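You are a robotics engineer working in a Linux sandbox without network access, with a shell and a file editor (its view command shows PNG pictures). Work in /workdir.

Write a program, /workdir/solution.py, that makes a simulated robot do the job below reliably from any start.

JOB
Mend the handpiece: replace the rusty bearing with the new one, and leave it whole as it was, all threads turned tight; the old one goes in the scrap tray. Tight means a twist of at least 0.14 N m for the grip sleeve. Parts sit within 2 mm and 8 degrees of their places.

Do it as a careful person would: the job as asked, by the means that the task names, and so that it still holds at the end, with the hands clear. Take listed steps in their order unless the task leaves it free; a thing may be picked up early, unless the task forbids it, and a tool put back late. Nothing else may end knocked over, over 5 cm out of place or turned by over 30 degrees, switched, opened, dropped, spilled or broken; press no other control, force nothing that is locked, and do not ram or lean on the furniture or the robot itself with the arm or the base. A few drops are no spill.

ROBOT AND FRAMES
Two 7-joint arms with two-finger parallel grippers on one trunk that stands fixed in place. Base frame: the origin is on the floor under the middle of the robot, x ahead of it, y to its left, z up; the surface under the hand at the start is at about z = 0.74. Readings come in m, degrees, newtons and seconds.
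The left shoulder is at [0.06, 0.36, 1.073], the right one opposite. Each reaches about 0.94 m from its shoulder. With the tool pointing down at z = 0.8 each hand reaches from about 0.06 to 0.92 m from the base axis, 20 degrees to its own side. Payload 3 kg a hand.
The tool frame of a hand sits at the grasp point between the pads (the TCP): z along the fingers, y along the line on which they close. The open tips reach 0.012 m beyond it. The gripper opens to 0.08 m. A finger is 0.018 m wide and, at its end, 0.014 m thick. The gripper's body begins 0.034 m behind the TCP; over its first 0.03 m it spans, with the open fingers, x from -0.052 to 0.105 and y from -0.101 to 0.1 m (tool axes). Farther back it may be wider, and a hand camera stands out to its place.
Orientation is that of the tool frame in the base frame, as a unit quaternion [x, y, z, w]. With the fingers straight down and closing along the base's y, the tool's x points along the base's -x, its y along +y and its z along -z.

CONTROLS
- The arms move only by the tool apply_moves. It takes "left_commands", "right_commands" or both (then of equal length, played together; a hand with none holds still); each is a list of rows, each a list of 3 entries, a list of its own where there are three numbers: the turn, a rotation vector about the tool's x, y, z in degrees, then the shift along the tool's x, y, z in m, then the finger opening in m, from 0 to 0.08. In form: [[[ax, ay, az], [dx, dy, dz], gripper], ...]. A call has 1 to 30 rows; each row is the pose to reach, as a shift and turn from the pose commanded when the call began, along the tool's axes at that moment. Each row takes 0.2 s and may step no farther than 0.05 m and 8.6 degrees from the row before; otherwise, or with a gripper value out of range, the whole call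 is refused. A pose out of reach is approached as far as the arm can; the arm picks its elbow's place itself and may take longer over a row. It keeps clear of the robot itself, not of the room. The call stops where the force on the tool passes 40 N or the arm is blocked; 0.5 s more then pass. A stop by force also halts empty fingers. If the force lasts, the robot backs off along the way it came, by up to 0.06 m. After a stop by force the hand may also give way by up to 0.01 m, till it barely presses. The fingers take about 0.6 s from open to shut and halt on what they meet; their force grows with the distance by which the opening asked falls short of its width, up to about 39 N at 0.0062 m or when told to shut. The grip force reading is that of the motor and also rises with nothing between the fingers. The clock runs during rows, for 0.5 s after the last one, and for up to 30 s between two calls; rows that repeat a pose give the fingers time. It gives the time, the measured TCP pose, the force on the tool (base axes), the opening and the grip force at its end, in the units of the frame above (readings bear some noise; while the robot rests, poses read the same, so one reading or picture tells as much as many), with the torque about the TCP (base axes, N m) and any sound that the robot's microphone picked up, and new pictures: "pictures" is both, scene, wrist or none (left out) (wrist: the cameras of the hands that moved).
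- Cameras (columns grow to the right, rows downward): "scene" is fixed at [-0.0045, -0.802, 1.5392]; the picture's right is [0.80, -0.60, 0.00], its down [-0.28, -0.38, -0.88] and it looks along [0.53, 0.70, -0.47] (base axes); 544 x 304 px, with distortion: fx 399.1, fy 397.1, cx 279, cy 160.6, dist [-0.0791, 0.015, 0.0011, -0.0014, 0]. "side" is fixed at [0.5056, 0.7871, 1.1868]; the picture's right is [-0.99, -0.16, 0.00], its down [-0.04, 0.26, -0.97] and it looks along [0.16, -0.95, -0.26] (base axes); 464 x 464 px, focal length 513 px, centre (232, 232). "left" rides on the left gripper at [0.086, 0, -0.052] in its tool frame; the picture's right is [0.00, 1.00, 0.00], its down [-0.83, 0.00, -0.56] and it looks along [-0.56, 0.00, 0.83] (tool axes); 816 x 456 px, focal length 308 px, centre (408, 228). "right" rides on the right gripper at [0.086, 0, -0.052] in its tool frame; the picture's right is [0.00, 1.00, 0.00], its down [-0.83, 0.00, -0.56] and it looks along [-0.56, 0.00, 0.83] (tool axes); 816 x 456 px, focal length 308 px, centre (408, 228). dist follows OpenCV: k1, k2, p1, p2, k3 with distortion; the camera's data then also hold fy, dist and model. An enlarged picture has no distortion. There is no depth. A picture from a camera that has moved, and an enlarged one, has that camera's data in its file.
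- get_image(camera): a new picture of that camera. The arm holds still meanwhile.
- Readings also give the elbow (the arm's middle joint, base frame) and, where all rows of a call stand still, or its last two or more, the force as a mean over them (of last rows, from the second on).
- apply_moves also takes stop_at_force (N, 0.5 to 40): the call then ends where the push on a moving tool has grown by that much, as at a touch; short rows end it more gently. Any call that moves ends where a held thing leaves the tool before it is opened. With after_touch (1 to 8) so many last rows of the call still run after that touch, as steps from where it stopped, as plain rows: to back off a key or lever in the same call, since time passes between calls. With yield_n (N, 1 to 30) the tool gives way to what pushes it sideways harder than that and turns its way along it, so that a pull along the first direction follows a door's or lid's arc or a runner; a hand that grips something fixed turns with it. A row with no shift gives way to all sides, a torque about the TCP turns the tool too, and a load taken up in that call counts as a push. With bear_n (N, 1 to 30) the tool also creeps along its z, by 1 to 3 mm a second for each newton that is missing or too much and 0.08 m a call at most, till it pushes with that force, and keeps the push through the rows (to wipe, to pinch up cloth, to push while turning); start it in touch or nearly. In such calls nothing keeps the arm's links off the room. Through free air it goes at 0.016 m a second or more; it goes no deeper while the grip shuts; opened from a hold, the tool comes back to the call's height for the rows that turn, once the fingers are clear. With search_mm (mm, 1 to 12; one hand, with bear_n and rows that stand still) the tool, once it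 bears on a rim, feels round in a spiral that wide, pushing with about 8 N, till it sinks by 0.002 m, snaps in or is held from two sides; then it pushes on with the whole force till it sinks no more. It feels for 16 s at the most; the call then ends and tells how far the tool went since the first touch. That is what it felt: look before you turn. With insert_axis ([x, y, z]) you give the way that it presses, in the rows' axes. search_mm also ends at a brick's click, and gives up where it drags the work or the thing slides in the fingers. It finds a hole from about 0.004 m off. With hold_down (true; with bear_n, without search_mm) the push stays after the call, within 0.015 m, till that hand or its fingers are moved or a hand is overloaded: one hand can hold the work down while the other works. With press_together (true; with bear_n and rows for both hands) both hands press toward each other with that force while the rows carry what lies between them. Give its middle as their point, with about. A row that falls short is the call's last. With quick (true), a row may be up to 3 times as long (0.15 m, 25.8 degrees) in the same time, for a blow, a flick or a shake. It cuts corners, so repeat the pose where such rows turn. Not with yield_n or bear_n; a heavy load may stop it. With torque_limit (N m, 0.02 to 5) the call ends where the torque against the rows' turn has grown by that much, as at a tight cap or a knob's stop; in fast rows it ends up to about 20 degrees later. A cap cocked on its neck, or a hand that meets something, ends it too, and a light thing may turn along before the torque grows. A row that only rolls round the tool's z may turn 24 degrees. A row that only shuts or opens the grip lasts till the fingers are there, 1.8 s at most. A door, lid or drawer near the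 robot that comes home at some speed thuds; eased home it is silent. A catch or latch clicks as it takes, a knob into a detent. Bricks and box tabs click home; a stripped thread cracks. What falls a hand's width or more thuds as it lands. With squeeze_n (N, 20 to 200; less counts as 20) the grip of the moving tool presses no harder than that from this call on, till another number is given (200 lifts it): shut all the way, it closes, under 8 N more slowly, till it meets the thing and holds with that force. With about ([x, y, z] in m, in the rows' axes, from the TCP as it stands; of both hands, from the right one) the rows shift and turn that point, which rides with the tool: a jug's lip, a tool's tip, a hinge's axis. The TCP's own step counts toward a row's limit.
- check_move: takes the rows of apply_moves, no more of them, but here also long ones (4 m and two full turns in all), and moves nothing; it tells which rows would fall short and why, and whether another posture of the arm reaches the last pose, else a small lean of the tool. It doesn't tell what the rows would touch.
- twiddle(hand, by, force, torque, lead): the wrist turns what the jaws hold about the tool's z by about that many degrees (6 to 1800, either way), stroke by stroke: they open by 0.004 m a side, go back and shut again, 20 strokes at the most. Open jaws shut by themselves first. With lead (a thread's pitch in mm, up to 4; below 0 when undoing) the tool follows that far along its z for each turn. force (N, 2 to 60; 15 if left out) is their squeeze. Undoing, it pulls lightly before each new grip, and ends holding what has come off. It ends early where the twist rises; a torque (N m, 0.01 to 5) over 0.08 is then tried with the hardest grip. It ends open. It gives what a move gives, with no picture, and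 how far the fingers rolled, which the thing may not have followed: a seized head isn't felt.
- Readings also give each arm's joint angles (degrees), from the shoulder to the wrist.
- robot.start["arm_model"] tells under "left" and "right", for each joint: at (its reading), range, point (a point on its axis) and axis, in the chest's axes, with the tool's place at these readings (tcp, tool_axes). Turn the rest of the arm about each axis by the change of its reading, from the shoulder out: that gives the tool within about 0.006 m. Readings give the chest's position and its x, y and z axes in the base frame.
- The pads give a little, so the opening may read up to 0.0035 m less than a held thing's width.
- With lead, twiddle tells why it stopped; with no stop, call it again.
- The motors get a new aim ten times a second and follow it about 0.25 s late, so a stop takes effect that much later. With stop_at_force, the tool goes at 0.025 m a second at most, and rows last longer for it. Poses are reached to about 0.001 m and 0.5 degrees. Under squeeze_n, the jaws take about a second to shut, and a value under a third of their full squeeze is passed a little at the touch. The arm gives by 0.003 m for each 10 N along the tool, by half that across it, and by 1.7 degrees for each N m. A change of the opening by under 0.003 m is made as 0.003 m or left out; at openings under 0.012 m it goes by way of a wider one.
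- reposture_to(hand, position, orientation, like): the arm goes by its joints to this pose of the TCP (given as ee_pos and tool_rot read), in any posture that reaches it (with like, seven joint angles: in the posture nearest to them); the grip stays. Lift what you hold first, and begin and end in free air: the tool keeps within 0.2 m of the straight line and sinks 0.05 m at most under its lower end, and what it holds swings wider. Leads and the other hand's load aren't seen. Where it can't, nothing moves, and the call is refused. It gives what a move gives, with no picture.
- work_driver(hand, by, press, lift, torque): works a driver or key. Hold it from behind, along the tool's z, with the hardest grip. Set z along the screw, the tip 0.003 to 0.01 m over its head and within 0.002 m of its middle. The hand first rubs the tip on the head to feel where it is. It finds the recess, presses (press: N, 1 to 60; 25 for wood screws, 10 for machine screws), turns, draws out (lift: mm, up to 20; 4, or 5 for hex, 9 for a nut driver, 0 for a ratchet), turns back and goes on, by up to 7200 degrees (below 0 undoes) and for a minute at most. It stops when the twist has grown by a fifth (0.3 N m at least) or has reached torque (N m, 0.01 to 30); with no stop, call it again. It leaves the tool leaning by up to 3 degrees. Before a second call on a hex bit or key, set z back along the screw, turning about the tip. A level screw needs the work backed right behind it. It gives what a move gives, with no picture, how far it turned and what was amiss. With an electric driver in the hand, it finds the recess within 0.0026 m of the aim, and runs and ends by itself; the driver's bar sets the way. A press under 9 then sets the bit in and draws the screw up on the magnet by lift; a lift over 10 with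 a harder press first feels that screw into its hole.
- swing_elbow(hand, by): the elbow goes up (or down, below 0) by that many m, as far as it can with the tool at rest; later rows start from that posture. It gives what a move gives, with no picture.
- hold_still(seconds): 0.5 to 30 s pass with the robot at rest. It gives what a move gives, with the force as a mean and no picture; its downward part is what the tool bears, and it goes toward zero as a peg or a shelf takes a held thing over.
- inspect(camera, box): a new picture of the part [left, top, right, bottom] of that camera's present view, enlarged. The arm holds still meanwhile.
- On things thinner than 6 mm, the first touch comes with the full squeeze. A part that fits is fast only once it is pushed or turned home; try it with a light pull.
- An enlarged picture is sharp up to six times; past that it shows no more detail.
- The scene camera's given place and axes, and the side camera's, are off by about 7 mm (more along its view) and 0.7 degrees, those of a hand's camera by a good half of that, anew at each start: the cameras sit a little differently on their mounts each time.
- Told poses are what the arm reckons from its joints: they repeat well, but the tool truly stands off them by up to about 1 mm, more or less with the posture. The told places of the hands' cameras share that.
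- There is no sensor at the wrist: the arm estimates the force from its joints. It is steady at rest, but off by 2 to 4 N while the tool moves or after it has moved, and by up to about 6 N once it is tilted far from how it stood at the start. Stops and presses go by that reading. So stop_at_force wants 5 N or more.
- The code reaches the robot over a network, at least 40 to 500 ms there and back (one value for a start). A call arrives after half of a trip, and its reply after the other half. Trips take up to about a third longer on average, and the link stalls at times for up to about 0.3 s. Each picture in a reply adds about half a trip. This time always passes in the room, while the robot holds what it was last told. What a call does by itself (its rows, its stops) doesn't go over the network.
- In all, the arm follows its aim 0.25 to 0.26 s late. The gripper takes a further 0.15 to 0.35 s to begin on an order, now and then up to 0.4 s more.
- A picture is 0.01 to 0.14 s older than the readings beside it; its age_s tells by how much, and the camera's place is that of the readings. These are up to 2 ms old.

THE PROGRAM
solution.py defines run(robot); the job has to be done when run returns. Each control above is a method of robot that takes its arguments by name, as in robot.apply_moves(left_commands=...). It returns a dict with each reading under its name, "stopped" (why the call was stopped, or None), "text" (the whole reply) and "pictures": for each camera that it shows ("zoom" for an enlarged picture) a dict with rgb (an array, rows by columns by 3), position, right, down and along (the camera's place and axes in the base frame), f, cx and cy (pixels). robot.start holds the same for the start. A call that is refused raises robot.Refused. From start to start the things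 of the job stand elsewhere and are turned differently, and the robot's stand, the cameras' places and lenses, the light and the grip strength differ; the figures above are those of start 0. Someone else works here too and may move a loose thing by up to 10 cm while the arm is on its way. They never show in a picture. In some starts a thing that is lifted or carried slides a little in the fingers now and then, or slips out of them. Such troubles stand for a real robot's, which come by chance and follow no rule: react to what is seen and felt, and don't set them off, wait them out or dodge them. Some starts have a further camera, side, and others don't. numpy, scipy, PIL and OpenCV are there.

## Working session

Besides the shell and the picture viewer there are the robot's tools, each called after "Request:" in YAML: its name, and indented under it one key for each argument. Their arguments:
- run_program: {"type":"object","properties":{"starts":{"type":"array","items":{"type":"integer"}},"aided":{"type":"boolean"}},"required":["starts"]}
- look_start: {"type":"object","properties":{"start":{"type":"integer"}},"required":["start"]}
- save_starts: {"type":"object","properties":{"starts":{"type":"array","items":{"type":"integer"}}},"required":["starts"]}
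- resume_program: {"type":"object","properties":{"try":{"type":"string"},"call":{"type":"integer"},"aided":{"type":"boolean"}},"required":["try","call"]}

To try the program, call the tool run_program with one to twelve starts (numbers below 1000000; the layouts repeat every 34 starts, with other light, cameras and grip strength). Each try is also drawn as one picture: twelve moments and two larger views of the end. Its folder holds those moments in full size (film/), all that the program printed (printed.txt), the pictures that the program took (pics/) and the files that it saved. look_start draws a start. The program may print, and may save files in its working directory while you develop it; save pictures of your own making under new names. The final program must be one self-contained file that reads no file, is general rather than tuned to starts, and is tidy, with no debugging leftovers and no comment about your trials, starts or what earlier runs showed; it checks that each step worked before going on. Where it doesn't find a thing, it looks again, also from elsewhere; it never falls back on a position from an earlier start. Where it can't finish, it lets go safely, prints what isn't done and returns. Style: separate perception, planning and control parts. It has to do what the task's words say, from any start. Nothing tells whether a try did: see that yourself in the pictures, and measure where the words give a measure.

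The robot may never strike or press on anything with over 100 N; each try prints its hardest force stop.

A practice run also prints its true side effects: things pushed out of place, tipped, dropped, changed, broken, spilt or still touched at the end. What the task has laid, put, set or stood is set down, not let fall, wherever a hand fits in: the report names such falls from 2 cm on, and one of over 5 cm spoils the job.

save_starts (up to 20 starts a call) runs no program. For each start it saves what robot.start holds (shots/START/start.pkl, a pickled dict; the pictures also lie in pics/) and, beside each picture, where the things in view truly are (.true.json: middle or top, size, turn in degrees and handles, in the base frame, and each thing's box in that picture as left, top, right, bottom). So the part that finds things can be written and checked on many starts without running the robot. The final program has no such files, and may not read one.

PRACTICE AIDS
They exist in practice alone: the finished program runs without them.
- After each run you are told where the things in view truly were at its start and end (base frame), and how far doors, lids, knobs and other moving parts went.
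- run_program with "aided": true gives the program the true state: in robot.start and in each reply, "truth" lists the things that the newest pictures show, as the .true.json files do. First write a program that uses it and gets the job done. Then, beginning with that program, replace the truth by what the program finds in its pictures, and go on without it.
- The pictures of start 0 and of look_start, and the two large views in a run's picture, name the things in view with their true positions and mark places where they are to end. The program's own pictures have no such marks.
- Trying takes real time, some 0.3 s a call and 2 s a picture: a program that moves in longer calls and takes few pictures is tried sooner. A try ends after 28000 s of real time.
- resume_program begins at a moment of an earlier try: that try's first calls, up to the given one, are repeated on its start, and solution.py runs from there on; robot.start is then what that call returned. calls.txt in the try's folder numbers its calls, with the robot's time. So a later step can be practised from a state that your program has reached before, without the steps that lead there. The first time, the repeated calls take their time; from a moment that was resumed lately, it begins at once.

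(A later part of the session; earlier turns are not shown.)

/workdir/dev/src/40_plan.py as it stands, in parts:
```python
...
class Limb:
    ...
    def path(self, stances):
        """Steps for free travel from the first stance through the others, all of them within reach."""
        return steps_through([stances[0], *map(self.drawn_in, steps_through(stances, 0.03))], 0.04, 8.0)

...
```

Request:
run_program:
  starts: [133,134,135,136,137,138,139,140,141,142,143,144]
  aided: false

```text
start 133: the program ran to its end; ended at 1098 s after 569 calls; force stops 0; side effects: none; picture: runs/064_start133/film.png
truly, at the start (base frame, m): bearing middle [0.713, -0.004, 0.743], turned 102.0 degrees; grip sleeve middle [0.74, 0.17, 0.842], turned -90.0 degrees; nose cone middle [0.74, 0.17, 0.877], turned -90.0 degrees; grinding bur middle [0.74, 0.17, 0.892], turned -90.0 degrees; scrap tray top [0.75, -0.08, 0.744], turned -90.0 degrees; scrap tray middle [0.75, -0.08, 0.751], turned -90.0 degrees
truly, at the end (base frame, m): bearing middle [0.74, 0.17, 0.829], turned 174.0 degrees; grip sleeve middle [0.74, 0.17, 0.842], turned -84.0 degrees; nose cone middle [0.74, 0.17, 0.877], turned -90.0 degrees; grinding bur middle [0.74, 0.17, 0.892], turned -90.0 degrees; rusty bearing middle [0.736, -0.081, 0.747], turned 113.0 degrees; scrap tray top [0.75, -0.08, 0.744], turned -90.0 degrees

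start 134: the program ran to its end; ended at 1127 s after 596 calls; force stops 0; side effects: none; picture: runs/064_start134/film.png
truly, at the start (base frame, m): bearing middle [0.655, 0.232, 0.743], turned -110.0 degrees; grip sleeve middle [0.74, 0.22, 0.842], turned -90.0 degrees; nose cone middle [0.74, 0.22, 0.877], turned -90.0 degrees; grinding bur middle [0.74, 0.22, 0.892], turned -90.0 degrees; scrap tray top [0.688, -0.009, 0.744], turned 17.0 degrees; scrap tray middle [0.688, -0.009, 0.751], turned 17.0 degrees
truly, at the end (base frame, m): bearing middle [0.74, 0.22, 0.829], turned -98.0 degrees; grip sleeve middle [0.74, 0.22, 0.842], turned -80.0 degrees; nose cone middle [0.74, 0.22, 0.877], turned -88.0 degrees; grinding bur middle [0.74, 0.22, 0.892], turned -90.0 degrees; rusty bearing middle [0.689, -0.009, 0.747], turned -91.0 degrees; scrap tray top [0.688, -0.009, 0.744], turned 17.0 degrees

start 135: the program ran to its end; ended at 1063 s after 577 calls; force stops 0; side effects: none; picture: runs/064_start135/film.png
truly, at the start (base frame, m): bearing middle [0.763, 0.034, 0.743], turned 45.0 degrees; grip sleeve middle [0.74, 0.22, 0.842], turned -90.0 degrees; nose cone middle [0.74, 0.22, 0.877], turned -90.0 degrees; grinding bur middle [0.74, 0.22, 0.892], turned -90.0 degrees; scrap tray top [0.632, 0.18, 0.744], turned -22.0 degrees; scrap tray middle [0.632, 0.18, 0.751], turned -22.0 degrees
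truly, at the end (base frame, m): bearing middle [0.74, 0.22, 0.829], turned 36.0 degrees; grip sleeve middle [0.74, 0.22, 0.842], turned -80.0 degrees; nose cone middle [0.74, 0.22, 0.877], turned -89.0 degrees; grinding bur middle [0.74, 0.22, 0.892], turned -87.0 degrees; rusty bearing middle [0.634, 0.181, 0.747], turned -30.0 degrees; scrap tray top [0.632, 0.18, 0.744], turned -22.0 degrees

start 136: the program ran to its end; ended at 1152 s after 597 calls; force stops 0; side effects: none; picture: runs/064_start136/film.png
truly, at the start (base frame, m): bearing middle [0.598, -0.032, 0.743], turned -76.0 degrees; grip sleeve middle [0.69, 0.07, 0.842], turned -90.0 degrees; nose cone middle [0.69, 0.07, 0.877], turned -90.0 degrees; grinding bur middle [0.69, 0.07, 0.892], turned -90.0 degrees; scrap tray top [0.715, -0.128, 0.744], turned 78.0 degrees; scrap tray middle [0.715, -0.128, 0.751], turned 78.0 degrees
truly, at the end (base frame, m): bearing middle [0.69, 0.07, 0.829], turned -112.0 degrees; grip sleeve middle [0.69, 0.07, 0.842], turned -93.0 degrees; nose cone middle [0.69, 0.07, 0.877], turned -91.0 degrees; grinding bur middle [0.69, 0.07, 0.892], turned -102.0 degrees; rusty bearing middle [0.703, -0.125, 0.747], turned 102.0 degrees; scrap tray top [0.715, -0.128, 0.744], turned 78.0 degrees

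start 137: the program ran to its end; ended at 1080 s after 566 calls; force stops 0; side effects: none; picture: runs/064_start137/film.png
truly, at the start (base frame, m): bearing middle [0.572, -0.107, 0.743], turned 26.0 degrees; grip sleeve middle [0.66, -0.07, 0.842], turned 90.0 degrees; nose cone middle [0.66, -0.07, 0.877], turned 90.0 degrees; grinding bur middle [0.66, -0.07, 0.892], turned 90.0 degrees; scrap tray top [0.667, 0.11, 0.744], turned -142.0 degrees; bur block middle [0.58, -0.27, 0.75], turned 90.0 degrees; leaflet middle [0.382, -0.055, 0.873], turned 91.0 degrees
truly, at the end (base frame, m): bearing middle [0.66, -0.07, 0.829], turned -8.0 degrees; grip sleeve middle [0.66, -0.07, 0.842], turned -86.0 degrees; nose cone middle [0.66, -0.07, 0.877], turned 92.0 degrees; grinding bur middle [0.66, -0.07, 0.892], turned 99.0 degrees; rusty bearing middle [0.666, 0.11, 0.747], turned 49.0 degrees; scrap tray top [0.667, 0.11, 0.744], turned -142.0 degrees

start 138: the program ran to its end; ended at 1075 s after 568 calls; force stops 0; side effects: none; picture: runs/064_start138/film.png
truly, at the start (base frame, m): bearing middle [0.689, -0.001, 0.743], turned -58.0 degrees; grip sleeve middle [0.74, 0.12, 0.842], turned -90.0 degrees; nose cone middle [0.74, 0.12, 0.877], turned -90.0 degrees; grinding bur middle [0.74, 0.12, 0.892], turned -90.0 degrees; scrap tray top [0.784, -0.047, 0.744], turned 6.0 degrees
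truly, at the end (base frame, m): bearing middle [0.74, 0.12, 0.829], turned 3.0 degrees; grip sleeve middle [0.74, 0.12, 0.842], turned -88.0 degrees; nose cone middle [0.74, 0.12, 0.877], turned -90.0 degrees; grinding bur middle [0.74, 0.12, 0.892], turned -93.0 degrees; rusty bearing middle [0.791, -0.052, 0.747], turned 67.0 degrees; scrap tray top [0.784, -0.047, 0.744], turned 6.0 degrees

start 139: the program ran to its end; ended at 1088 s after 599 calls; force stops 0; side effects: none; picture: runs/064_start139/film.png
truly, at the start (base frame, m): bearing middle [0.596, 0.231, 0.743], turned -161.0 degrees; grip sleeve middle [0.74, 0.17, 0.842], turned -90.0 degrees; nose cone middle [0.74, 0.17, 0.877], turned -90.0 degrees; grinding bur middle [0.74, 0.17, 0.892], turned -90.0 degrees; scrap tray top [0.75, -0.08, 0.744], turned -90.0 degrees; scrap tray middle [0.75, -0.08, 0.751], turned -90.0 degrees
truly, at the end (base frame, m): bearing middle [0.74, 0.17, 0.829], turned 175.0 degrees; grip sleeve middle [0.74, 0.17, 0.842], turned -84.0 degrees; nose cone middle [0.74, 0.17, 0.877], turned -90.0 degrees; grinding bur middle [0.74, 0.17, 0.892], turned -96.0 degrees; rusty bearing middle [0.737, -0.079, 0.747], turned 113.0 degrees; scrap tray top [0.75, -0.08, 0.744], turned -90.0 degrees

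start 140: the program ran to its end; ended at 1678 s after 751 calls; force stops 0; side effects: none; picture: runs/064_start140/film.png
truly, at the start (base frame, m): bearing middle [0.803, -0.056, 0.743], turned -110.0 degrees; grip sleeve middle [0.79, 0.07, 0.842], turned -90.0 degrees; nose cone middle [0.79, 0.07, 0.877], turned -90.0 degrees; grinding bur middle [0.79, 0.07, 0.892], turned -90.0 degrees; scrap tray top [0.783, -0.15, 0.744], turned -164.0 degrees; scrap tray middle [0.783, -0.15, 0.751], turned -164.0 degrees; bur block middle [0.87, 0.27, 0.75], turned -90.0 degrees
truly, at the end (base frame, m): bearing middle [0.79, 0.07, 0.829], turned 106.0 degrees; grip sleeve middle [0.79, 0.07, 0.842], turned -90.0 degrees; nose cone middle [0.79, 0.07, 0.877], turned -92.0 degrees; grinding bur middle [0.79, 0.07, 0.892], turned -49.0 degrees; rusty bearing middle [0.783, -0.149, 0.747], turned 166.0 degrees; scrap tray top [0.783, -0.15, 0.744], turned -164.0 degrees

start 141: the program ran to its end; ended at 1140 s after 622 calls; force stops 0; side effects: none; picture: runs/064_start141/film.png
truly, at the start (base frame, m): bearing middle [0.785, 0.2, 0.743], turned -59.0 degrees; grip sleeve middle [0.79, 0.12, 0.842], turned -90.0 degrees; nose cone middle [0.79, 0.12, 0.877], turned -90.0 degrees; grinding bur middle [0.79, 0.12, 0.892], turned -90.0 degrees; scrap tray top [0.826, -0.022, 0.744], turned -111.0 degrees
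truly, at the end (base frame, m): bearing middle [0.79, 0.12, 0.829], turned -16.0 degrees; grip sleeve middle [0.79, 0.12, 0.842], turned -87.0 degrees; nose cone middle [0.79, 0.12, 0.877], turned -90.0 degrees; grinding bur middle [0.79, 0.12, 0.892], turned -116.0 degrees; rusty bearing middle [0.823, -0.019, 0.747], turned 73.0 degrees; scrap tray top [0.826, -0.022, 0.744], turned -111.0 degrees

start 142: the program ran to its end; ended at 1264 s after 577 calls; force stops 0; side effects: none; picture: runs/064_start142/film.png
truly, at the start (base frame, m): bearing middle [0.67, -0.036, 0.743], turned 83.0 degrees; grip sleeve middle [0.69, 0.07, 0.842], turned -90.0 degrees; nose cone middle [0.69, 0.07, 0.877], turned -90.0 degrees; grinding bur middle [0.69, 0.07, 0.892], turned -90.0 degrees; scrap tray top [0.7, -0.18, 0.744], turned -90.0 degrees
truly, at the end (base frame, m): bearing middle [0.69, 0.07, 0.829], turned 110.0 degrees; grip sleeve middle [0.69, 0.07, 0.842], turned 87.0 degrees; nose cone middle [0.69, 0.07, 0.877], turned -91.0 degrees; grinding bur middle [0.69, 0.07, 0.892], turned -103.0 degrees; rusty bearing middle [0.706, -0.188, 0.747], turned 77.0 degrees; scrap tray top [0.7, -0.18, 0.744], turned -90.0 degrees

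start 143: the program ran to its end; ended at 1165 s after 626 calls; force stops 0; side effects: none; picture: runs/064_start143/film.png
truly, at the start (base frame, m): bearing middle [0.781, 0.009, 0.743], turned 73.0 degrees; grip sleeve middle [0.69, 0.17, 0.842], turned -90.0 degrees; nose cone middle [0.69, 0.17, 0.877], turned -90.0 degrees; grinding bur middle [0.69, 0.17, 0.892], turned -90.0 degrees; scrap tray top [0.653, -0.048, 0.744], turned 164.0 degrees
truly, at the end (base frame, m): bearing middle [0.69, 0.17, 0.829], turned 98.0 degrees; grip sleeve middle [0.69, 0.17, 0.842], turned -86.0 degrees; nose cone middle [0.69, 0.17, 0.877], turned -90.0 degrees; grinding bur middle [0.69, 0.17, 0.892], turned -93.0 degrees; rusty bearing middle [0.654, -0.047, 0.747], turned 63.0 degrees; scrap tray top [0.653, -0.048, 0.744], turned 164.0 degrees

start 144: the program ran to its end; ended at 1188 s after 600 calls; force stops 0; side effects: none; picture: runs/064_start144/film.png
truly, at the start (base frame, m): bearing middle [0.88, 0.079, 0.743], turned -103.0 degrees; grip sleeve middle [0.79, 0.17, 0.842], turned -90.0 degrees; nose cone middle [0.79, 0.17, 0.877], turned -90.0 degrees; grinding bur middle [0.79, 0.17, 0.892], turned -90.0 degrees; scrap tray top [0.651, 0.085, 0.744], turned -74.0 degrees
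truly, at the end (base frame, m): bearing middle [0.79, 0.17, 0.829], turned 86.0 degrees; grip sleeve middle [0.79, 0.17, 0.842], turned -84.0 degrees; nose cone middle [0.79, 0.17, 0.877], turned -89.0 degrees; grinding bur middle [0.79, 0.17, 0.892], turned -93.0 degrees; rusty bearing middle [0.651, 0.086, 0.747], turned -18.0 degrees; scrap tray top [0.651, 0.085, 0.744], turned -74.0 degrees
```

```bash
cd /workdir && md5sum solution.py && for d in runs/064_start*; do echo "== $d"; cut -c1-220 $d/printed.txt | head -20; done; ls runs/064_start140 runs/064_start140/film
```

```text
c4a467da0b50908fafacf3497dee0d59  solution.py
== runs/064_start133
== runs/064_start134
== runs/064_start135
== runs/064_start136
== runs/064_start137
== runs/064_start138
== runs/064_start139
== runs/064_start140
== runs/064_start141
== runs/064_start142
== runs/064_start143
== runs/064_start144
runs/064_start140:
calls.txt
film
film.png
pics
printed.txt
solution.py

runs/064_start140/film:
00_0s.png
01_36s.png
02_89s.png
03_137s.png
04_192s.png
05_405s.png
06_565s.png
07_865s.png
08_1014s.png
09_1185s.png
10_1487s.png
11_1678s.png
```

View /workdir/runs/064_start140/film.png

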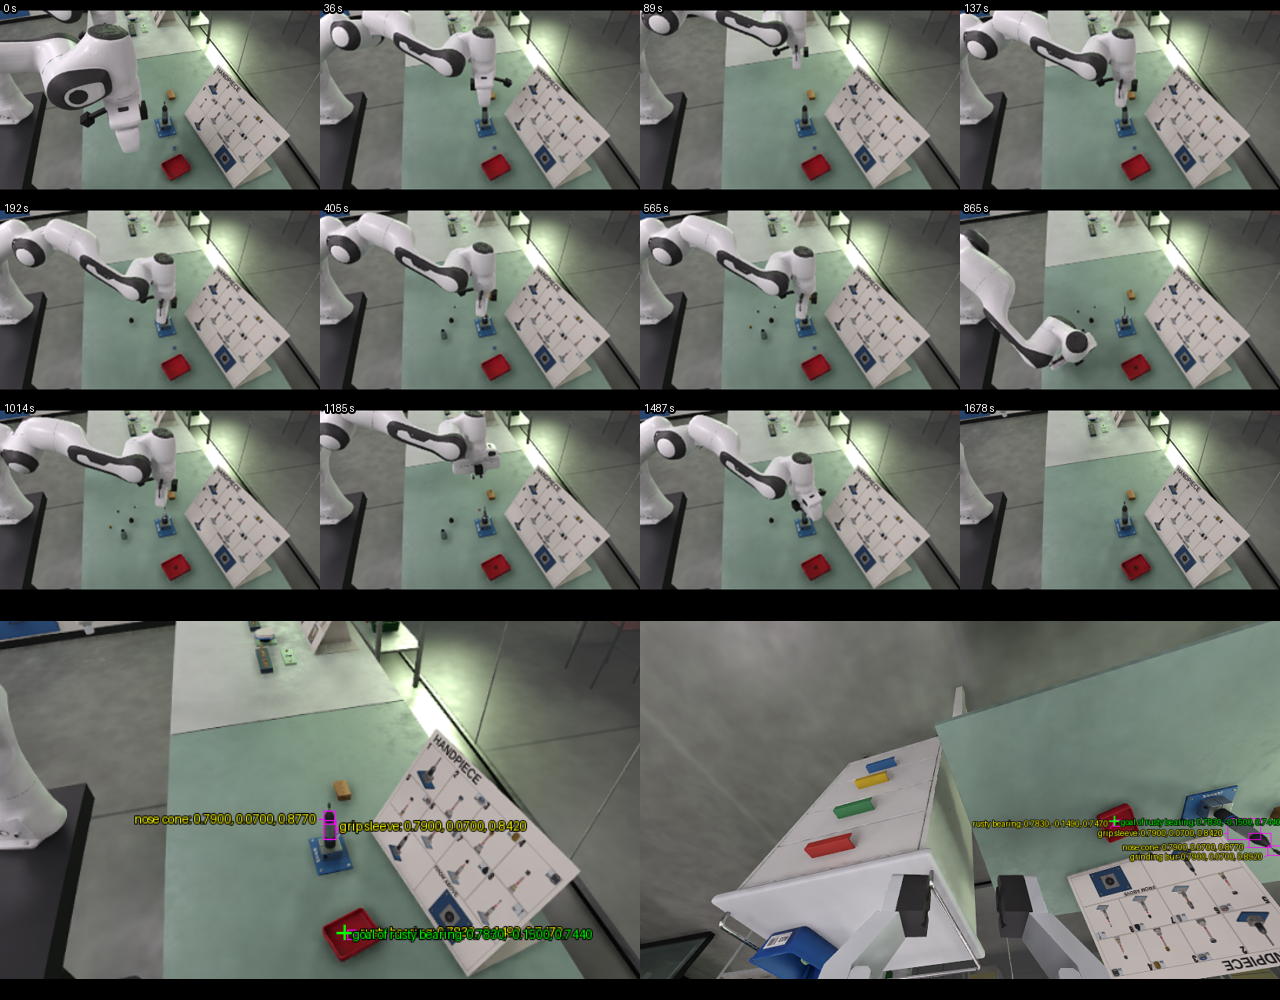

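```bash
cd /workdir && wc -c runs/064_start*/printed.txt; head -5 runs/064_start140/calls.txt; grep -n "print(" solution.py
```

```text
0 runs/064_start133/printed.txt
0 runs/064_start134/printed.txt
0 runs/064_start135/printed.txt
0 runs/064_start136/printed.txt
0 runs/064_start137/printed.txt
0 runs/064_start138/printed.txt
0 runs/064_start139/printed.txt
0 runs/064_start140/printed.txt
0 runs/064_start141/printed.txt
0 runs/064_start142/printed.txt
0 runs/064_start143/printed.txt
0 runs/064_start144/printed.txt
0 total
1 5.0 s apply_moves
2 6.6 s apply_moves
3 10.0 s apply_moves
4 11.7 s apply_moves
5 12.3 s get_image
2441:                print(f'Gave up: {trouble}.')
2442:                print('Not done: ' + '; '.join(name for name, *_ in steps) + '.')
```

```bash
cd /workdir && for d in runs/064_start*; do echo "$d $(awk '{print $4}' $d/calls.txt | sort | uniq -c | awk '{printf "%s=%s ",$2,$1}') pics=$(ls $d/pics/*.png | wc -l)"; done; ls runs/064_start140/pics | head -8; cat runs/064_start140/pics/$(ls runs/064_start140/pics | grep json | sed -n 10p) | head -c 700
```

```text
runs/064_start133 apply_moves=435 check_move=40 get_image=19 inspect=72 twiddle=3  pics=95
runs/064_start134 apply_moves=443 check_move=47 get_image=21 inspect=82 twiddle=3  pics=107
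runs/064_start135 apply_moves=441 check_move=40 get_image=19 inspect=74 twiddle=3  pics=97
runs/064_start136 apply_moves=446 check_move=46 get_image=21 inspect=80 reposture_to=1 twiddle=3  pics=105
runs/064_start137 apply_moves=426 check_move=40 get_image=19 inspect=77 twiddle=4  pics=100
runs/064_start138 apply_moves=429 check_move=40 get_image=19 inspect=76 reposture_to=1 twiddle=3  pics=99
runs/064_start139 apply_moves=453 check_move=45 get_image=19 inspect=78 reposture_to=1 twiddle=3  pics=101
runs/064_start140 apply_moves=548 check_move=65 get_image=33 inspect=102 twiddle=3  pics=139
runs/064_start141 apply_moves=470 check_move=43 get_image=25 inspect=80 reposture_to=1 twiddle=3  pics=109
runs/064_start142 apply_moves=440 check_move=41 get_image=19 inspect=74 twiddle=3  pics=97
runs/064_start143 apply_moves=466 check_move=45 get_image=25 inspect=86 reposture_to=1 twiddle=3  pics=115
runs/064_start144 apply_moves=447 check_move=47 get_image=21 inspect=81 reposture_to=1 twiddle=3  pics=106
000_left.json
000_left.png
000_right.json
000_right.png
000_scene.json
000_scene.png
000_side.json
000_side.png
{"position": [0.8151, 0.1531, 1.0029], "right": [0.9575, -0.2885, -0.004], "down": [-0.236, -0.7914, 0.564], "along": [-0.1659, -0.5391, -0.8257], "f": 1089.7, "cx": 432.7, "cy": 236.8, "age_s": 0.038}
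```

```bash
cd /workdir && cat dev/src/60_job.py
```

```text
# ======================================================================================
# The job: finding things
# ======================================================================================

CLEAR_SUPPORT = 0.72    # a fit with less support than this is checked against other poses
FAINT_SUPPORT = 0.68
LOOKOUT_SHIFTS = ((0, 0.2, 0), (0, -0.2, 0), (-0.2, 0, 0))
SWING = 40              # how far a bearing is wrung to either side with the fingers upright
RING_SWING = 24         # and with the fingers tilted
RING_TILT = 34.0        # this takes the palm past the end of the spindle


def needed(found, complaint):
    if found is None:
        raise Trouble(complaint)
    return found


class Scout:
    """Moves the cameras about to find out where things are."""

    def __init__(self, robot):
        self.arms = [Arm(robot, side) for side in ('left', 'right')]
        self.worker = self.arm = None       # the arm that works at the handpiece, and the one now in use
        self.bench = self.axis = None
        self.post = None                    # the worker's upright stance over the spindle
        self.liked_roll = 0                 # differs from attempt to attempt, to come at things from other sides
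        self.mounted = {part: part.seat for part in STACK}      # the height of each part that is on the handpiece
        self.height_bias = {}               # how much too high each shape looks there

    # Bringing the arms into place

    def retire(self, arm):
        rest = np.array([0.35, 0.45 * arm.limb.sign, 1.2])
        arm.travel(Stance(rest, arm.limb.azimuth_at(rest, 0)))

    def other(self, arm):
        return self.arms[arm is self.arms[0]]

    def use(self, arm):
        """Make an arm the one in use, with the other out of its way."""
        if arm is not self.arm:
            self.retire(self.other(arm))
            self.arm = arm

    def use_for_looking(self, place):
        """Stay with the arm in use if it holds something or is near enough to a place, else take the nearer one."""
        if self.arm is None or (self.arm.hold is None and norm(self.arm.limb.shoulder - place) > 0.92):
            self.use(min(self.arms, key=lambda arm: norm(arm.limb.shoulder - place)))

    def first_in_reach(self, arm, ranked, sweep=lambda stance: [stance]):
        """The first of some ranked stances that an arm can take, or None."""
        for stance in islice(ranked, 60):
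            self.use(arm)
            if arm.can_reach(*sweep(stance)):
                return stance
        return None

    def stance_at_handpiece(self, z, tilt, swing=0):
        """A stance of the worker over the spindle from which it can swing to both sides, or None."""
        def sweep(stance):
            return [stance.swung(angle, self.axis) for angle in sorted({0, -swing, swing}, key=abs)]

        limb = self.worker.limb
        candidates = stances_over(limb, at_height(self.axis, z), [tilt], self.liked_roll, swing)
        ranked = rank_stances(limb, candidates, SLEEVE.opening, self.bench.obstacles(handpiece=False), sweep=sweep)
        return self.first_in_reach(self.worker, ranked, sweep)

    def look_around(self, place):
        """Pictures from high over a place, or from as near to it as the arm gets."""
        self.use_for_looking(place)
        lookout, views = self.arm.limb.nearest_over(place, 0.68, 1.12), []
        for roll in (90, 0, -90, -180):
            self.arm.travel(Stance(lookout, self.arm.limb.azimuth_at(lookout, roll)))
            self.arm.check_mount()
            views.append(self.arm.look())
        return views

    def hover_to_see(self, place, turn=0):
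        """Bring a camera within good sight of a place on the table, with nothing in between."""
        self.use_for_looking(place)
        limb, aside, obstacles = self.arm.limb, (place - self.axis)[:2], self.bench.obstacles()
        roll = limb.roll_for(place, heading(aside)) if norm(aside) < 0.09 else self.liked_roll
        roll += np.copysign(turn, -45 - roll)
        candidates = sorted(stances_over(limb, limb.nearest_over(place, 0.75, LOOKING_Z), [0], roll),
                            key=lambda stance: is_hidden(place, stance, obstacles))
        self.arm.travel(next(rank_stances(limb, candidates, self.arm.opening, obstacles), candidates[0].at_height(1.05)))

    # The larger things

    def seek(self, name, test, size, views, centre):
        """Find a flat thing in the pictures, adding some from other places until it is found."""
        for shift in (None, *LOOKOUT_SHIFTS):
            if shift:
                views += self.look_around(centre + shift)
            pose = find_rectangle(views, centre, 0.5, test, size)
            if pose is not None:
                return pose
        raise DeadEnd(f'the {name} is nowhere to be seen')

    def survey(self):
        views = [arm.first_view for arm in self.arms]
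        plate = self.seek('fixture', is_blue, PLATE_SIZE, views, np.array([0.7, 0, TABLE_Z]))
        self.worker = min(self.arms, key=lambda arm: norm(arm.limb.shoulder - plate.p))
        self.use(self.worker)
        views += self.look_around(plate.p)
        tray = self.seek('tray', is_red, TRAY_SIZE, views, plate.p)
        block = self.seek('bur block', is_wood, BLOCK_SIZE, views, plate.p)
        self.axis = self.find_axis(plate.p)
        self.bench = Bench(Pose(at_height(self.axis, TABLE_Z), plate.R), find_card(views, plate.p), tray, block,
                           TopView(views, plate.p, 0.36, 3 * MM), self.mounted)
        self.post = needed(self.stance_at_handpiece(LOWEST_TCP_OVER_SPINDLE, 0, SWING + 5),
                           'there is no room for the hand at the handpiece')
        if not self.search(NEW_BEARING, plate.p, views):
            raise DeadEnd('the new bearing is nowhere to be seen')

    def find_axis(self, near):
        """Place the spindle by the nose cone, seen from three sides."""
        self.use(self.worker)
        arm, cone, views = self.arm, Pose(at_height(near, CONE.seat)), []
        for roll in (-170, -85, 0):
            arm.travel(Stance(at_height(cone.p, 0.95), arm.limb.azimuth_at(cone.p, roll)))
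            view = arm.zoom(cone.place(CONE.shape.middle), 0.065)
            fit = locate_resting(CONE, view, cone, 0.012)
            if fit.support > CONE.sure:
                cone = fit.pose
                views.append(view)
        if len(views) < 2:
            raise Trouble('the handpiece cannot be made out on its fixture')
        return at_height(cone.p + refine_shape(CONE.shape, views, cone, [0.002] * 3, [0, 0, 0]).pose.p, 0) / 2

    def find_tray(self):
        """Look where the tray is now.  If it has been moved, so has what lies in it."""
        bench = self.bench
        self.hover_to_see(bench.tray.p)
        tray = self.seek('tray', is_red, TRAY_SIZE, [self.arm.look()], bench.tray.p)
        if norm(tray.p - bench.tray.p) > 0.012:
            bench.loose.update({part: pose.shifted(tray.p - bench.tray.p)
                                for part, pose in bench.loose.items() if bench.in_tray(part)})
        bench.tray = tray

    def find_block(self):
        self.hover_to_see(self.bench.block.p)
        self.bench.block = self.seek('bur block', is_wood, BLOCK_SIZE, [self.arm.look()], self.bench.block.p)

    # The parts

    def sees_on_spindle(self, part, highest, sure):
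        """Look for a part from its seat up to a height, from three sides if need be, and note where it is."""
        self.use(self.worker)
        self.arm.set_jaws(part.opening)
        lowest, top = part.seat - 0.003, highest + part.shape.length
        for turn in (0, SWING, -SWING):
            self.arm.travel(self.post.swung(turn, self.axis).at_height(max(top + 0.018, SPINDLE_TOP + 0.013)))
            view = self.arm.zoom(at_height(self.axis, (lowest + top) / 2), part.width + 0.8 * (top - lowest))
            fit = locate_on_axis(part, view, self.axis, lowest, highest)
            if fit.support > sure:
                self.mounted[part] = fit.pose.p[2] - self.height_bias.get(part.shape, 0.0)
                return True
        return False

    def grounded(self, part, view, fit):
        """A fit, made anew with either end foremost if the part cannot rest at the height that it took for granted."""
        poses = [self.bench.settled(part, fit.pose.swung(turned(turn * UP), fit.pose.place(part.shape.middle)))
                 for turn in (0, 180)]
        if norm(anchor(part, poses[0]) - anchor(part, fit.pose)) < 0.0015:
            return fit
        return max((locate_resting(part, view, pose, 0.008) for pose in poses), key=lambda fit: fit.support)

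    def sees_resting(self, part, guess, reach):
        """Look for a part that rests about as guessed, and note where it is.  Returns the support, or 0 if unseen."""
        middle = guess.place(part.shape.middle)
        view = self.arm.zoom(middle, part.field(reach))
        fit = self.grounded(part, view, locate_resting(part, view, guess, reach))
        if fit.support < CLEAR_SUPPORT and not (part is BUR and guess.is_upright):
            view = self.arm.zoom(middle, part.field(0.018))
            level = self.bench.level_under(at_height(middle, part.shape.lowest(guess)))
            other = self.grounded(part, view, locate_in_any_pose(part, view, at_height(middle, level), 0.018))
            if other.support > fit.support + 0.08 and self.may_be(part, view, other):
                fit = other
        if fit.support <= part.sure:
            return 0.0
        self.bench.loose[part] = self.bench.settled(part, fit.pose)
        return fit.support

    def may_be(self, part, view, fit):
        """Whether a fit is likely to be of a certain part, and not of another thing."""
        middle = fit.pose.place(part.shape.middle)
        taken = any(norm(pose.place(other.shape.middle) - middle) < 0.008
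                    for other, pose in self.bench.loose.items() if other is not part)
        return not taken and fit.support > part.sure and resembles(part, view, fit.pose)

    def strays(self, views, centre, reach, finder=sharp_patches):
        """What the pictures show on the table besides the things whose places are known."""
        hold = self.arm.hold
        held = [part_points(hold.part, self.arm.pose @ hold.pose)] if hold else []
        return find_strays(views, self.bench.bodies() + held, centre, reach, finder)

    def places_to_search(self, part, near, views):
        """Places where a part may be, each with its reach.  More pictures are taken as they are needed."""
        def odd_places(pictures, centre, reach):
            for finder, most in ((sharp_patches, 6), (faint_patches, 3)):
                for patch in self.strays(pictures, centre, reach, finder)[:most]:
                    yield patch.pose.p, 0.006 + min(max(patch.length, part.shape.length) / 2, 0.023)

        if views:
            yield from odd_places(views, near, 0.35)
        self.hover_to_see(near)
        yield from odd_places([self.arm.look()], near, 0.15)
        yield near, 0.018
        yield from odd_places(self.look_around(near), near, 0.35)
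        yield from ((place, 0.018) for place in self.bench.nooks(near))
        for centre in self.bench.plate.p + LOOKOUT_SHIFTS:
            yield from odd_places(self.look_around(centre), centre, 0.4)

    def identify(self, part, place, reach):
        """How well a part is seen near a place, in any pose; it has to be seen there from two sides."""
        self.hover_to_see(place)
        view = self.arm.zoom(place + part.shape.radius * UP, part.field(reach))
        fit = self.grounded(part, view, locate_in_any_pose(part, view, place, reach))
        if not self.may_be(part, view, fit):
            return 0.0
        self.hover_to_see(fit.pose.place(part.shape.middle), turn=70)
        return min(fit.support, self.sees_resting(part, fit.pose, 0.008))

    def search(self, part, near, views=()):
        """Whether a part is found on the table, in the tray, on the block or on the fixture.

        The edges of other things may pass for a part, so a faint find beside one only counts if there is no better.
        The bur, though, is known by its green band.
        """
        faint = []
        for place, reach in self.places_to_search(part, at_height(near, TABLE_Z), views):
            with suppress(Trouble):     # a place that the camera cannot be brought to is passed over
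                support = self.identify(part, place, reach)
                if support > FAINT_SUPPORT or (support and (part is BUR or self.bench.is_in_the_open(part))):
                    return True
                if support:
                    faint.append((support, self.bench.loose.pop(part)))
        if faint:
            self.bench.loose[part] = max(faint, key=lambda find: find[0])[1]
        return bool(faint)

    def find(self, part, near):
        """Find out where a part is that was last known near a place."""
        def on_spindle():
            sure = CLEAR_SUPPORT if part is CONE else part.sure     # the end of the sleeve looks much like the cone
            return self.sees_on_spindle(part, max(part.mouth, SPINDLE_TOP) + 0.002, sure)

        at_handpiece = self.mounted.pop(part, None) or norm((near - self.axis)[:2]) < 0.03
        self.bench.loose.pop(part, None)
        if at_handpiece and on_spindle():
            return
        if norm((near - self.bench.tray.p)[:2]) < 0.12:
            self.find_tray()
        if part is BUR:
            self.find_block()
            if self.sees_resting(BUR, self.bench.bur_in_block(), 0.006):
                return
        if not (self.search(part, near) or on_spindle()):
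            raise DeadEnd(f'the {part.name} is nowhere to be seen')

    def check_hold(self):
        """See how the part now sits in the fingers."""
        arm, part = self.arm, self.arm.hold.part
        if not arm.is_loaded:
            raise Trouble(f'the {part.name} is no longer in the fingers')
        if arm.hold.askew:
            return arm.hold
        middle = (arm.pose @ arm.hold.pose).place(part.shape.middle)
        found, support = locate_in_fingers(arm.zoom(middle, part.field(0.004)), arm.hold)
        if support < CLEAR_SUPPORT or part is BUR:
            view = arm.zoom(middle - 0.005 * UP, part.field(0.012))
            slid, better = locate_in_fingers(view, arm.hold, slid=True)
            if better > support + 0.06:
                found, support = slid, better
            if support < CLEAR_SUPPORT - 0.15 and part is not BUR:      # the bur looks alike at many tilts
                swung, better = locate_in_fingers(view, arm.hold, slid=True, turn=48)
                if better > CLEAR_SUPPORT:
                    found, support = swung, better
        if support < 0.35:
            raise Trouble(f'the {part.name} cannot be made out in the fingers')
        arm.hold = found
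        return found


# ======================================================================================
# The job: taking and putting
< truncated lines 291-434 >
...ay:
                break
        self.land(stance, spot)

    def lay_in_tray(self):
        """Lay the held part in the tray.  Returns False if the arm in use cannot get there."""
        self.find_tray()
        arm = self.arm
        stance = self.first_in_reach(arm, tray_landings(self.bench, arm.limb, arm.hold, self.liked_roll))
        if stance:
            spot = at_height(stance.pose.place(arm.hold.pose.place(arm.hold.part.shape.middle)), TRAY_FLOOR)
            arm.travel(hovering(stance, arm.hold))
            self.check_hold()
            self.land(stance, spot)
        return stance is not None

    def stance_at_block(self, tilts):
        limb, place = self.worker.limb, self.bench.bur_in_block().place(BUR.grip * UP)
        candidates = stances_over(limb, place, tilts, self.liked_roll)
        return self.first_in_reach(self.worker, rank_stances(limb, candidates, BUR.opening, self.bench.obstacles()))

    def stow_bur(self):
        """Stand the held bur in the middle hole of its block.  Returns False if it does not get in there."""
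        arm = self.arm
        if arm is not self.worker or not arm.hold.is_sound:
            return False
        self.find_block()
        stance = self.stance_at_block([arm.hold.tilt])
        if stance is None:
            return False
        hole = self.bench.block.place(HOLE_PLACES[1])
        arm.travel(self.carrying_to(stance.azimuth, hole + 0.02 * UP))
        self.check_hold()
        fit = locate_holes(arm.zoom(hole, 0.05), self.bench.block)
        if fit.support < 0.45:
            return False
        self.bench.block = fit.pose
        hole = aim = fit.pose.place(HOLE_PLACES[1])
        for _ in range(8):
            arm.settle(self.carrying_to(stance.azimuth, aim + 0.003 * UP))
            if arm.feel_down(self.carrying_to(stance.azimuth, aim - 0.004 * UP), 3.5, 0.001):
                break
            view = arm.zoom(hole, 0.04)
            tip = view.tool.place(locate_in_fingers(view, arm.hold)[0].foot)
            rim = locate_holes(view, self.bench.block).pose.place(HOLE_PLACES[1])
            aim = at_height(view.tool.place(arm.hold.foot), hole[2]) + rim - view.on_level(view.project(tip), hole[2])
            arm.move(arm.stance.raised(0.005))
        else:
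            return False
        bottom = self.carrying_to(stance.azimuth, aim - HOLE_DEPTH * UP)
        arm.feel_down(bottom, 3.5, 0.003)
        if arm.pose.p[2] > bottom.p[2] + 0.003:
            arm.move(bottom.raised(HOLE_DEPTH + 0.005), speed=0.005)
            return False
        self.let_go()
        self.bench.loose[BUR] = self.bench.bur_in_block()
        self.look_closely(BUR, arm.stance)
        return True

    def put_away(self, part):
        if not (part is BUR and self.stow_bur()):
            self.set_down(self.worker)

    def release(self):
        """Open the hand in use without letting anything fall, and raise it."""
        arm = self.arm
        if arm.is_loaded and arm.hold.part not in self.mounted:
            stance, _ = needed(self.spot_on_table(arm), f'there is no room to set the {arm.hold.part.name} down')
            arm.travel(hovering(stance, arm.hold))
            arm.feel_down(stance, 3, 0.002)
        if arm.hold:
            self.let_go()
        arm.rise()


# ======================================================================================
# The job: work at the handpiece
# ======================================================================================

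TIGHTENING_TORQUE = 0.3
THREAD_PITCH = 1.0      # in mm
ENTRY_SHIFTS = np.array([(0, 0, 0), (0, 0, 0), (1, 0, 0), (-1, 0, 0), (0, 1, 0), (0, -1, 0), (2, 0, 0), (-2, 0, 0)]) * MM


class Fitter(Handler):
    """Takes parts off the handpiece and puts them on."""

    def __init__(self, robot):
        super().__init__(robot)
        self.slack = set()      # the parts that still have to be turned tight or snapped in

    def grip_on_spindle(self, part, lowest=np.inf):
        """Grip a mounted part so that it can be pulled off, or brought down to a height."""
        self.use(self.worker)
        foot = at_height(self.axis, self.mounted[part])
        stance = self.post.at_height(max(foot[2] + part.grip, LOWEST_TCP_OVER_SPINDLE))
        if is_deep(part, min(foot[2], lowest)):
            stance = needed(self.stance_at_handpiece(foot[2] + 0.013, RING_TILT, RING_SWING),
                            f'there is no room to get at the {part.name}')
            as_seen = foot + self.height_bias.get(part.shape, 0.0) * UP
            stance = stance.bringing(tip_edge(RING_TILT), as_seen - 0.002 * UP - MM * towards(stance.azimuth))
        elif part is BUR:
            at_block = self.stance_at_block(TILTS)
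            stance = (at_block and self.stance_at_handpiece(stance.p[2], at_block.tilt)) or stance
        self.grip(stance, part.opening, Hold.of(part, stance.pose, Pose(foot)))

    def leave_on_spindle(self, part):
        """Let go of a part on the spindle and see where it is then."""
        height = self.arm.pose.place(self.arm.hold.foot)[2]
        self.let_go()
        if not self.sees_on_spindle(part, max(height, part.seat) + 0.012, 0.3):
            raise Trouble(f'the {part.name} is not seen on the spindle')

    def note_seat(self, part):
        """See how a part looks in its right place, before it is first touched."""
        if part.shape not in self.height_bias:
            self.sees_on_spindle(part, part.seat + 0.012, 0.3)
            bias = self.mounted[part] - part.seat
            self.height_bias[part.shape] = bias if abs(bias) < 0.002 else 0.0
            self.mounted[part] = part.seat

    def take_off(self, part):
        """Take a part off the handpiece and lift it clear."""
        arm = self.worker
        self.note_seat(part)
        for _ in range(3):
            if is_deep(part, self.mounted[part]):
                self.grip_on_spindle(part)
                arm.wring(arm.stance, self.axis, RING_SWING, arm.aim.p[2] + 0.022, 0.00004)
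                self.leave_on_spindle(part)
        if is_deep(part, self.mounted[part]):
            raise Trouble(f'the {part.name} does not come up the spindle')
        self.grip_on_spindle(part)
        self.slack |= {part} & {SLEEVE, CONE, BUR}
        stance = arm.stance
        clear_z = stance.p[2] + max(part.mouth, SPINDLE_TOP) - self.mounted[part] + 0.003
        if part in BEARINGS:
            arm.wring(stance, self.axis, SWING, clear_z, 0.000035)
            for _ in range(3):
                if arm.pose.p[2] < clear_z - 0.002:
                    arm.wring(stance, self.axis, SWING, arm.aim.p[2] + 0.004, 0.000035)
        else:
            if part is SLEEVE:
                if not arm.twiddle_until('come off', by=-1800, lead=-THREAD_PITCH):
                    raise Trouble('the grip sleeve does not come off its thread')
            arm.move(arm.stance.raised(0.02), speed=0.002, free=False)
        arm.move(arm.stance.at_height(max(clear_z, arm.aim.p[2]) + 0.007), speed=0.008)
        del self.mounted[part]
        self.check_hold()

    def entry_azimuth(self):
        """The azimuth from which the worker can fit the part as it is held now, or None."""
        hold = self.arm.hold
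        if self.arm is not self.worker or not hold.is_sound:
            return None
        if abs(hold.tilt) < 3:
            return self.post.azimuth
        part = hold.part
        stance = self.stance_at_handpiece(part.seat + part.grip, hold.tilt, SWING if part in BEARINGS else 0)
        return stance and stance.azimuth

    def fetch(self, part):
        """Bring a part over the spindle with a hold from which it can be fitted.  Returns the hand's azimuth."""
        for _ in range(5):
            if self.arm.hold is None:
                self.pick_up(part, self.worker)
            tilt, azimuth = self.arm.hold.tilt, self.entry_azimuth()
            if azimuth is not None:
                self.arm.cross_to(self.carrying_to(azimuth, at_height(self.axis, SPINDLE_TOP)))
                if self.check_hold().is_sound and abs(self.arm.hold.tilt - tilt) < 5:
                    return azimuth
            self.set_down(self.worker)
        raise Trouble(f'no good hold is to be had on the {part.name}')

    def enter(self, part, azimuth):
        """Start the held part on the spindle.  Returns whether it went on."""
        arm = self.arm
        for shift in ENTRY_SHIFTS @ turned(azimuth * UP).T:
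            mouth = self.carrying_to(azimuth, at_height(self.axis + shift, max(part.mouth, SPINDLE_TOP)))
            arm.settle(mouth.raised(0.006))
            if part in BEARINGS:
                arm.move(mouth.raised(0.001), speed=0.003)
                arm.wring(mouth, self.axis, SWING, mouth.p[2] - 0.009, 0.00002)
                went_on = arm.pose.p[2] < mouth.p[2] - 0.002
            else:
                depth = max(part.mouth, SPINDLE_TOP) - max(min(part.mouth, SPINDLE_TOP) - 0.005, part.seat + 0.006)
                went_on = arm.feel_down(mouth.raised(-depth), 6, 0.002)
            if went_on:
                self.mounted[part] = arm.pose.place(arm.hold.foot)[2]
                return True
            arm.move(mouth.raised(0.008), speed=0.005)
            if not self.check_hold().is_sound:
                break
        return False

    def drive(self, part):
        """Bring a part that is held on the spindle as near to its seat as this hold allows, and let go."""
        arm = self.arm
        stance = arm.stance
        seated = stance.raised(part.seat - stance.pose.place(arm.hold.foot)[2])
        if part in BEARINGS and stance.tilt > RING_TILT - 5:
            arm.wring(stance, self.axis, RING_SWING, seated.p[2] - 0.008, 0.00003)
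        elif part in BEARINGS:
            arm.wring(stance, self.axis, SWING, max(seated.p[2] - 0.007, LOWEST_TCP_OVER_SPINDLE), 0.00003)
        elif part is SLEEVE:
            arm.feel_down(seated, 5, 0.003)
            centred = abs(stance.tilt) < 1.5 and norm((stance.p - self.axis)[:2]) < 0.001
            if centred and arm.twiddle_until('torque asked', by=1800, lead=THREAD_PITCH, torque=TIGHTENING_TORQUE):
                self.slack.discard(part)
        elif part in (CONE, BUR):
            with suppress(Trouble):     # the force may pass its limit just as the catch snaps
                arm.feel_down(seated.raised(-0.005), 32 if part is CONE else 24, 0.002)
            if arm.clicked:
                self.slack.discard(part)
            elif arm.lag < 3 * arm.GIVE and not arm.stopped:
                del self.mounted[part]
                arm.hold = replace(arm.hold, askew=True)
                self.set_down(arm)
                raise Trouble(f'the {part.name} has gone down beside its place')
        else:
            arm.feel_down(seated.at_height(max(seated.p[2], LOWEST_TCP_OVER_SPINDLE)), 4, 0.004)
        self.leave_on_spindle(part)

    def is_home(self, part, tolerance):
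        return part not in self.slack and self.mounted[part] - part.seat < (0.0025 if part is SPRING else tolerance)


# ======================================================================================
# The job: its steps
# ======================================================================================

LIKED_ROLLS = (0, 0, -60, 60, -120, 0, -60, 60, -120, 0)      # one for each attempt at a step


class Job(Fitter):
    """The steps.  Each goes on from wherever its part is, so that it can be tried again after trouble."""

    def lay_aside(self, part):
        if part in self.mounted:
            self.take_off(part)
        if self.arm.hold:
            self.put_away(part)

    def move_aside(self, part):
        if self.arm.hold is None:
            self.pick_up(part, self.worker)
        self.set_down(self.worker)

    def scrap(self, part):
        if part in self.mounted:
            self.take_off(part)
        arm = self.worker
        for _ in range(4):
            if self.bench.in_tray(part):
                return
            if self.arm.hold is None:
                self.pick_up(part, arm)
            if not self.lay_in_tray():
                arm = self.other(self.arm)
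                self.set_down(arm)
        raise Trouble('the tray cannot be got at')

    def check_scrapped(self, part):
        if self.bench.in_tray(part):
            self.find_tray()
            if not self.sees_resting(part, self.bench.loose[part], 0.012):
                self.find(part, self.bench.tray.p)
        self.scrap(part)

    def fit(self, part):
        if part not in self.mounted:
            if not self.enter(part, self.fetch(part)):
                self.put_away(part)
                raise Trouble(f'the {part.name} does not go onto the spindle')
            self.drive(part)
        for _ in range(3):
            if self.is_home(part, 0.001 if part in BEARINGS else 0.0018):
                return
            self.grip_on_spindle(part, part.seat)
            self.drive(part)
        if not self.is_home(part, 0.0018):
            self.take_off(part)
            raise Trouble(f'the {part.name} does not go home')

    def recover(self, part):
        """Get the hand into free air, and find out where a part has got to."""
        arm = self.arm
        if arm.is_loaded and part not in self.mounted:
            arm.rise()
            with suppress(Trouble):
                self.check_hold()
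                return
        self.release()
        self.find(part, self.bench.loose[part].p if part in self.bench.loose else arm.pose.p)

    def persist(self, step, *part):
        for attempt, self.liked_roll in enumerate(LIKED_ROLLS):
            try:
                if attempt and part:
                    self.recover(*part)
                return step(*part)
            except Trouble as trouble:
                if isinstance(trouble, DeadEnd) or attempt == len(LIKED_ROLLS) - 1:
                    raise

    def run(self):
        steps = [('find the things on the table', self.survey)]
        steps += [(f'take the {part.name} off', self.lay_aside, part) for part in STACK[:0:-1]]
        steps += [('put the rusty bearing in the scrap tray', self.scrap, RUSTY_BEARING)]
        steps += [(f'fit the {part.name}', self.fit, part) for part in (NEW_BEARING, *STACK[1:])]
        steps += [('see that the rusty bearing is in the scrap tray', self.check_scrapped, RUSTY_BEARING)]
        while steps:
            try:
                self.persist(*steps[0][1:])
                steps.pop(0)
            except InTheWay as need:
                steps.insert(0, (f'move the {need.part.name} out of the way', self.move_aside, need.part))
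            except Trouble as trouble:
                print(f'Gave up: {trouble}.')
                print('Not done: ' + '; '.join(name for name, *_ in steps) + '.')
                break
        if self.arm is not None:
            with suppress(Trouble):
                self.release()
            with suppress(Trouble):
                self.retire(self.arm)


def run(robot):
    Job(robot).run()
```

```bash
cd /workdir && cat > dev/sheet_run.py <<'EOF'
import sys,glob,os,cv2,numpy as np
run,lo,hi,out=sys.argv[1],int(sys.argv[2]),int(sys.argv[3]),sys.argv[4]
fs=sorted(glob.glob(f'runs/{run}/pics/*.png'),key=lambda f:int(os.path.basename(f).split('_')[0]))
fs=[f for f in fs if lo<=int(os.path.basename(f).split('_')[0])<=hi]
W,H=190,140
tiles=[]
for f in fs:
    im=cv2.imread(f); h,w=im.shape[:2]; s=min(W/w,H/h)
    im=cv2.resize(im,(int(w*s),int(h*s)),interpolation=cv2.INTER_AREA)
    t=np.zeros((H,W,3),np.uint8); t[:im.shape[0],:im.shape[1]]=im
    cv2.putText(t,os.path.basename(f)[:-4],(2,12),0,0.42,(0,255,255),1)
    tiles.append(t)
n=10
while len(tiles)%n: tiles.append(np.zeros((H,W,3),np.uint8))
cv2.imwrite(out,np.vstack([np.hstack(tiles[i:i+n]) for i in range(0,len(tiles),n)]),[1,88])
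print(len(fs))
EOF
ls runs/064_start140/pics | grep png | tr '\n' ' ' | cut -c1-600; echo
python3 dev/sheet_run.py 064_start140 1 9999 v/s140.jpg; python3 dev/sheet_run.py 064_start141 1 9999 v/s141.jpg; python3 dev/sheet_run.py 064_start143 1 9999 v/s143.jpg
```

```text
000_left.png 000_right.png 000_scene.png 000_side.png 007_left.png 011_left.png 015_left.png 019_left.png 023_zoom.png 027_zoom.png 031_zoom.png 036_zoom.png 040_zoom.png 045_zoom.png 055_zoom.png 056_zoom.png 060_left.png 065_zoom.png 066_zoom.png 067_zoom.png 089_zoom.png 094_zoom.png 100_zoom.png 106_zoom.png 107_left.png 119_zoom.png 124_zoom.png 137_zoom.png 138_zoom.png 144_zoom.png 145_left.png 156_zoom.png 157_zoom.png 161_zoom.png 171_zoom.png 176_zoom.png 177_left.png 188_zoom.png 193_zoom.png 200_zoom.png 206_zoom.png 207_left.png 216_zoom.png 221_zoom.png 226_zoom.png 231_zoom.png 

135
105
111
```

View /workdir/v/s140.jpg

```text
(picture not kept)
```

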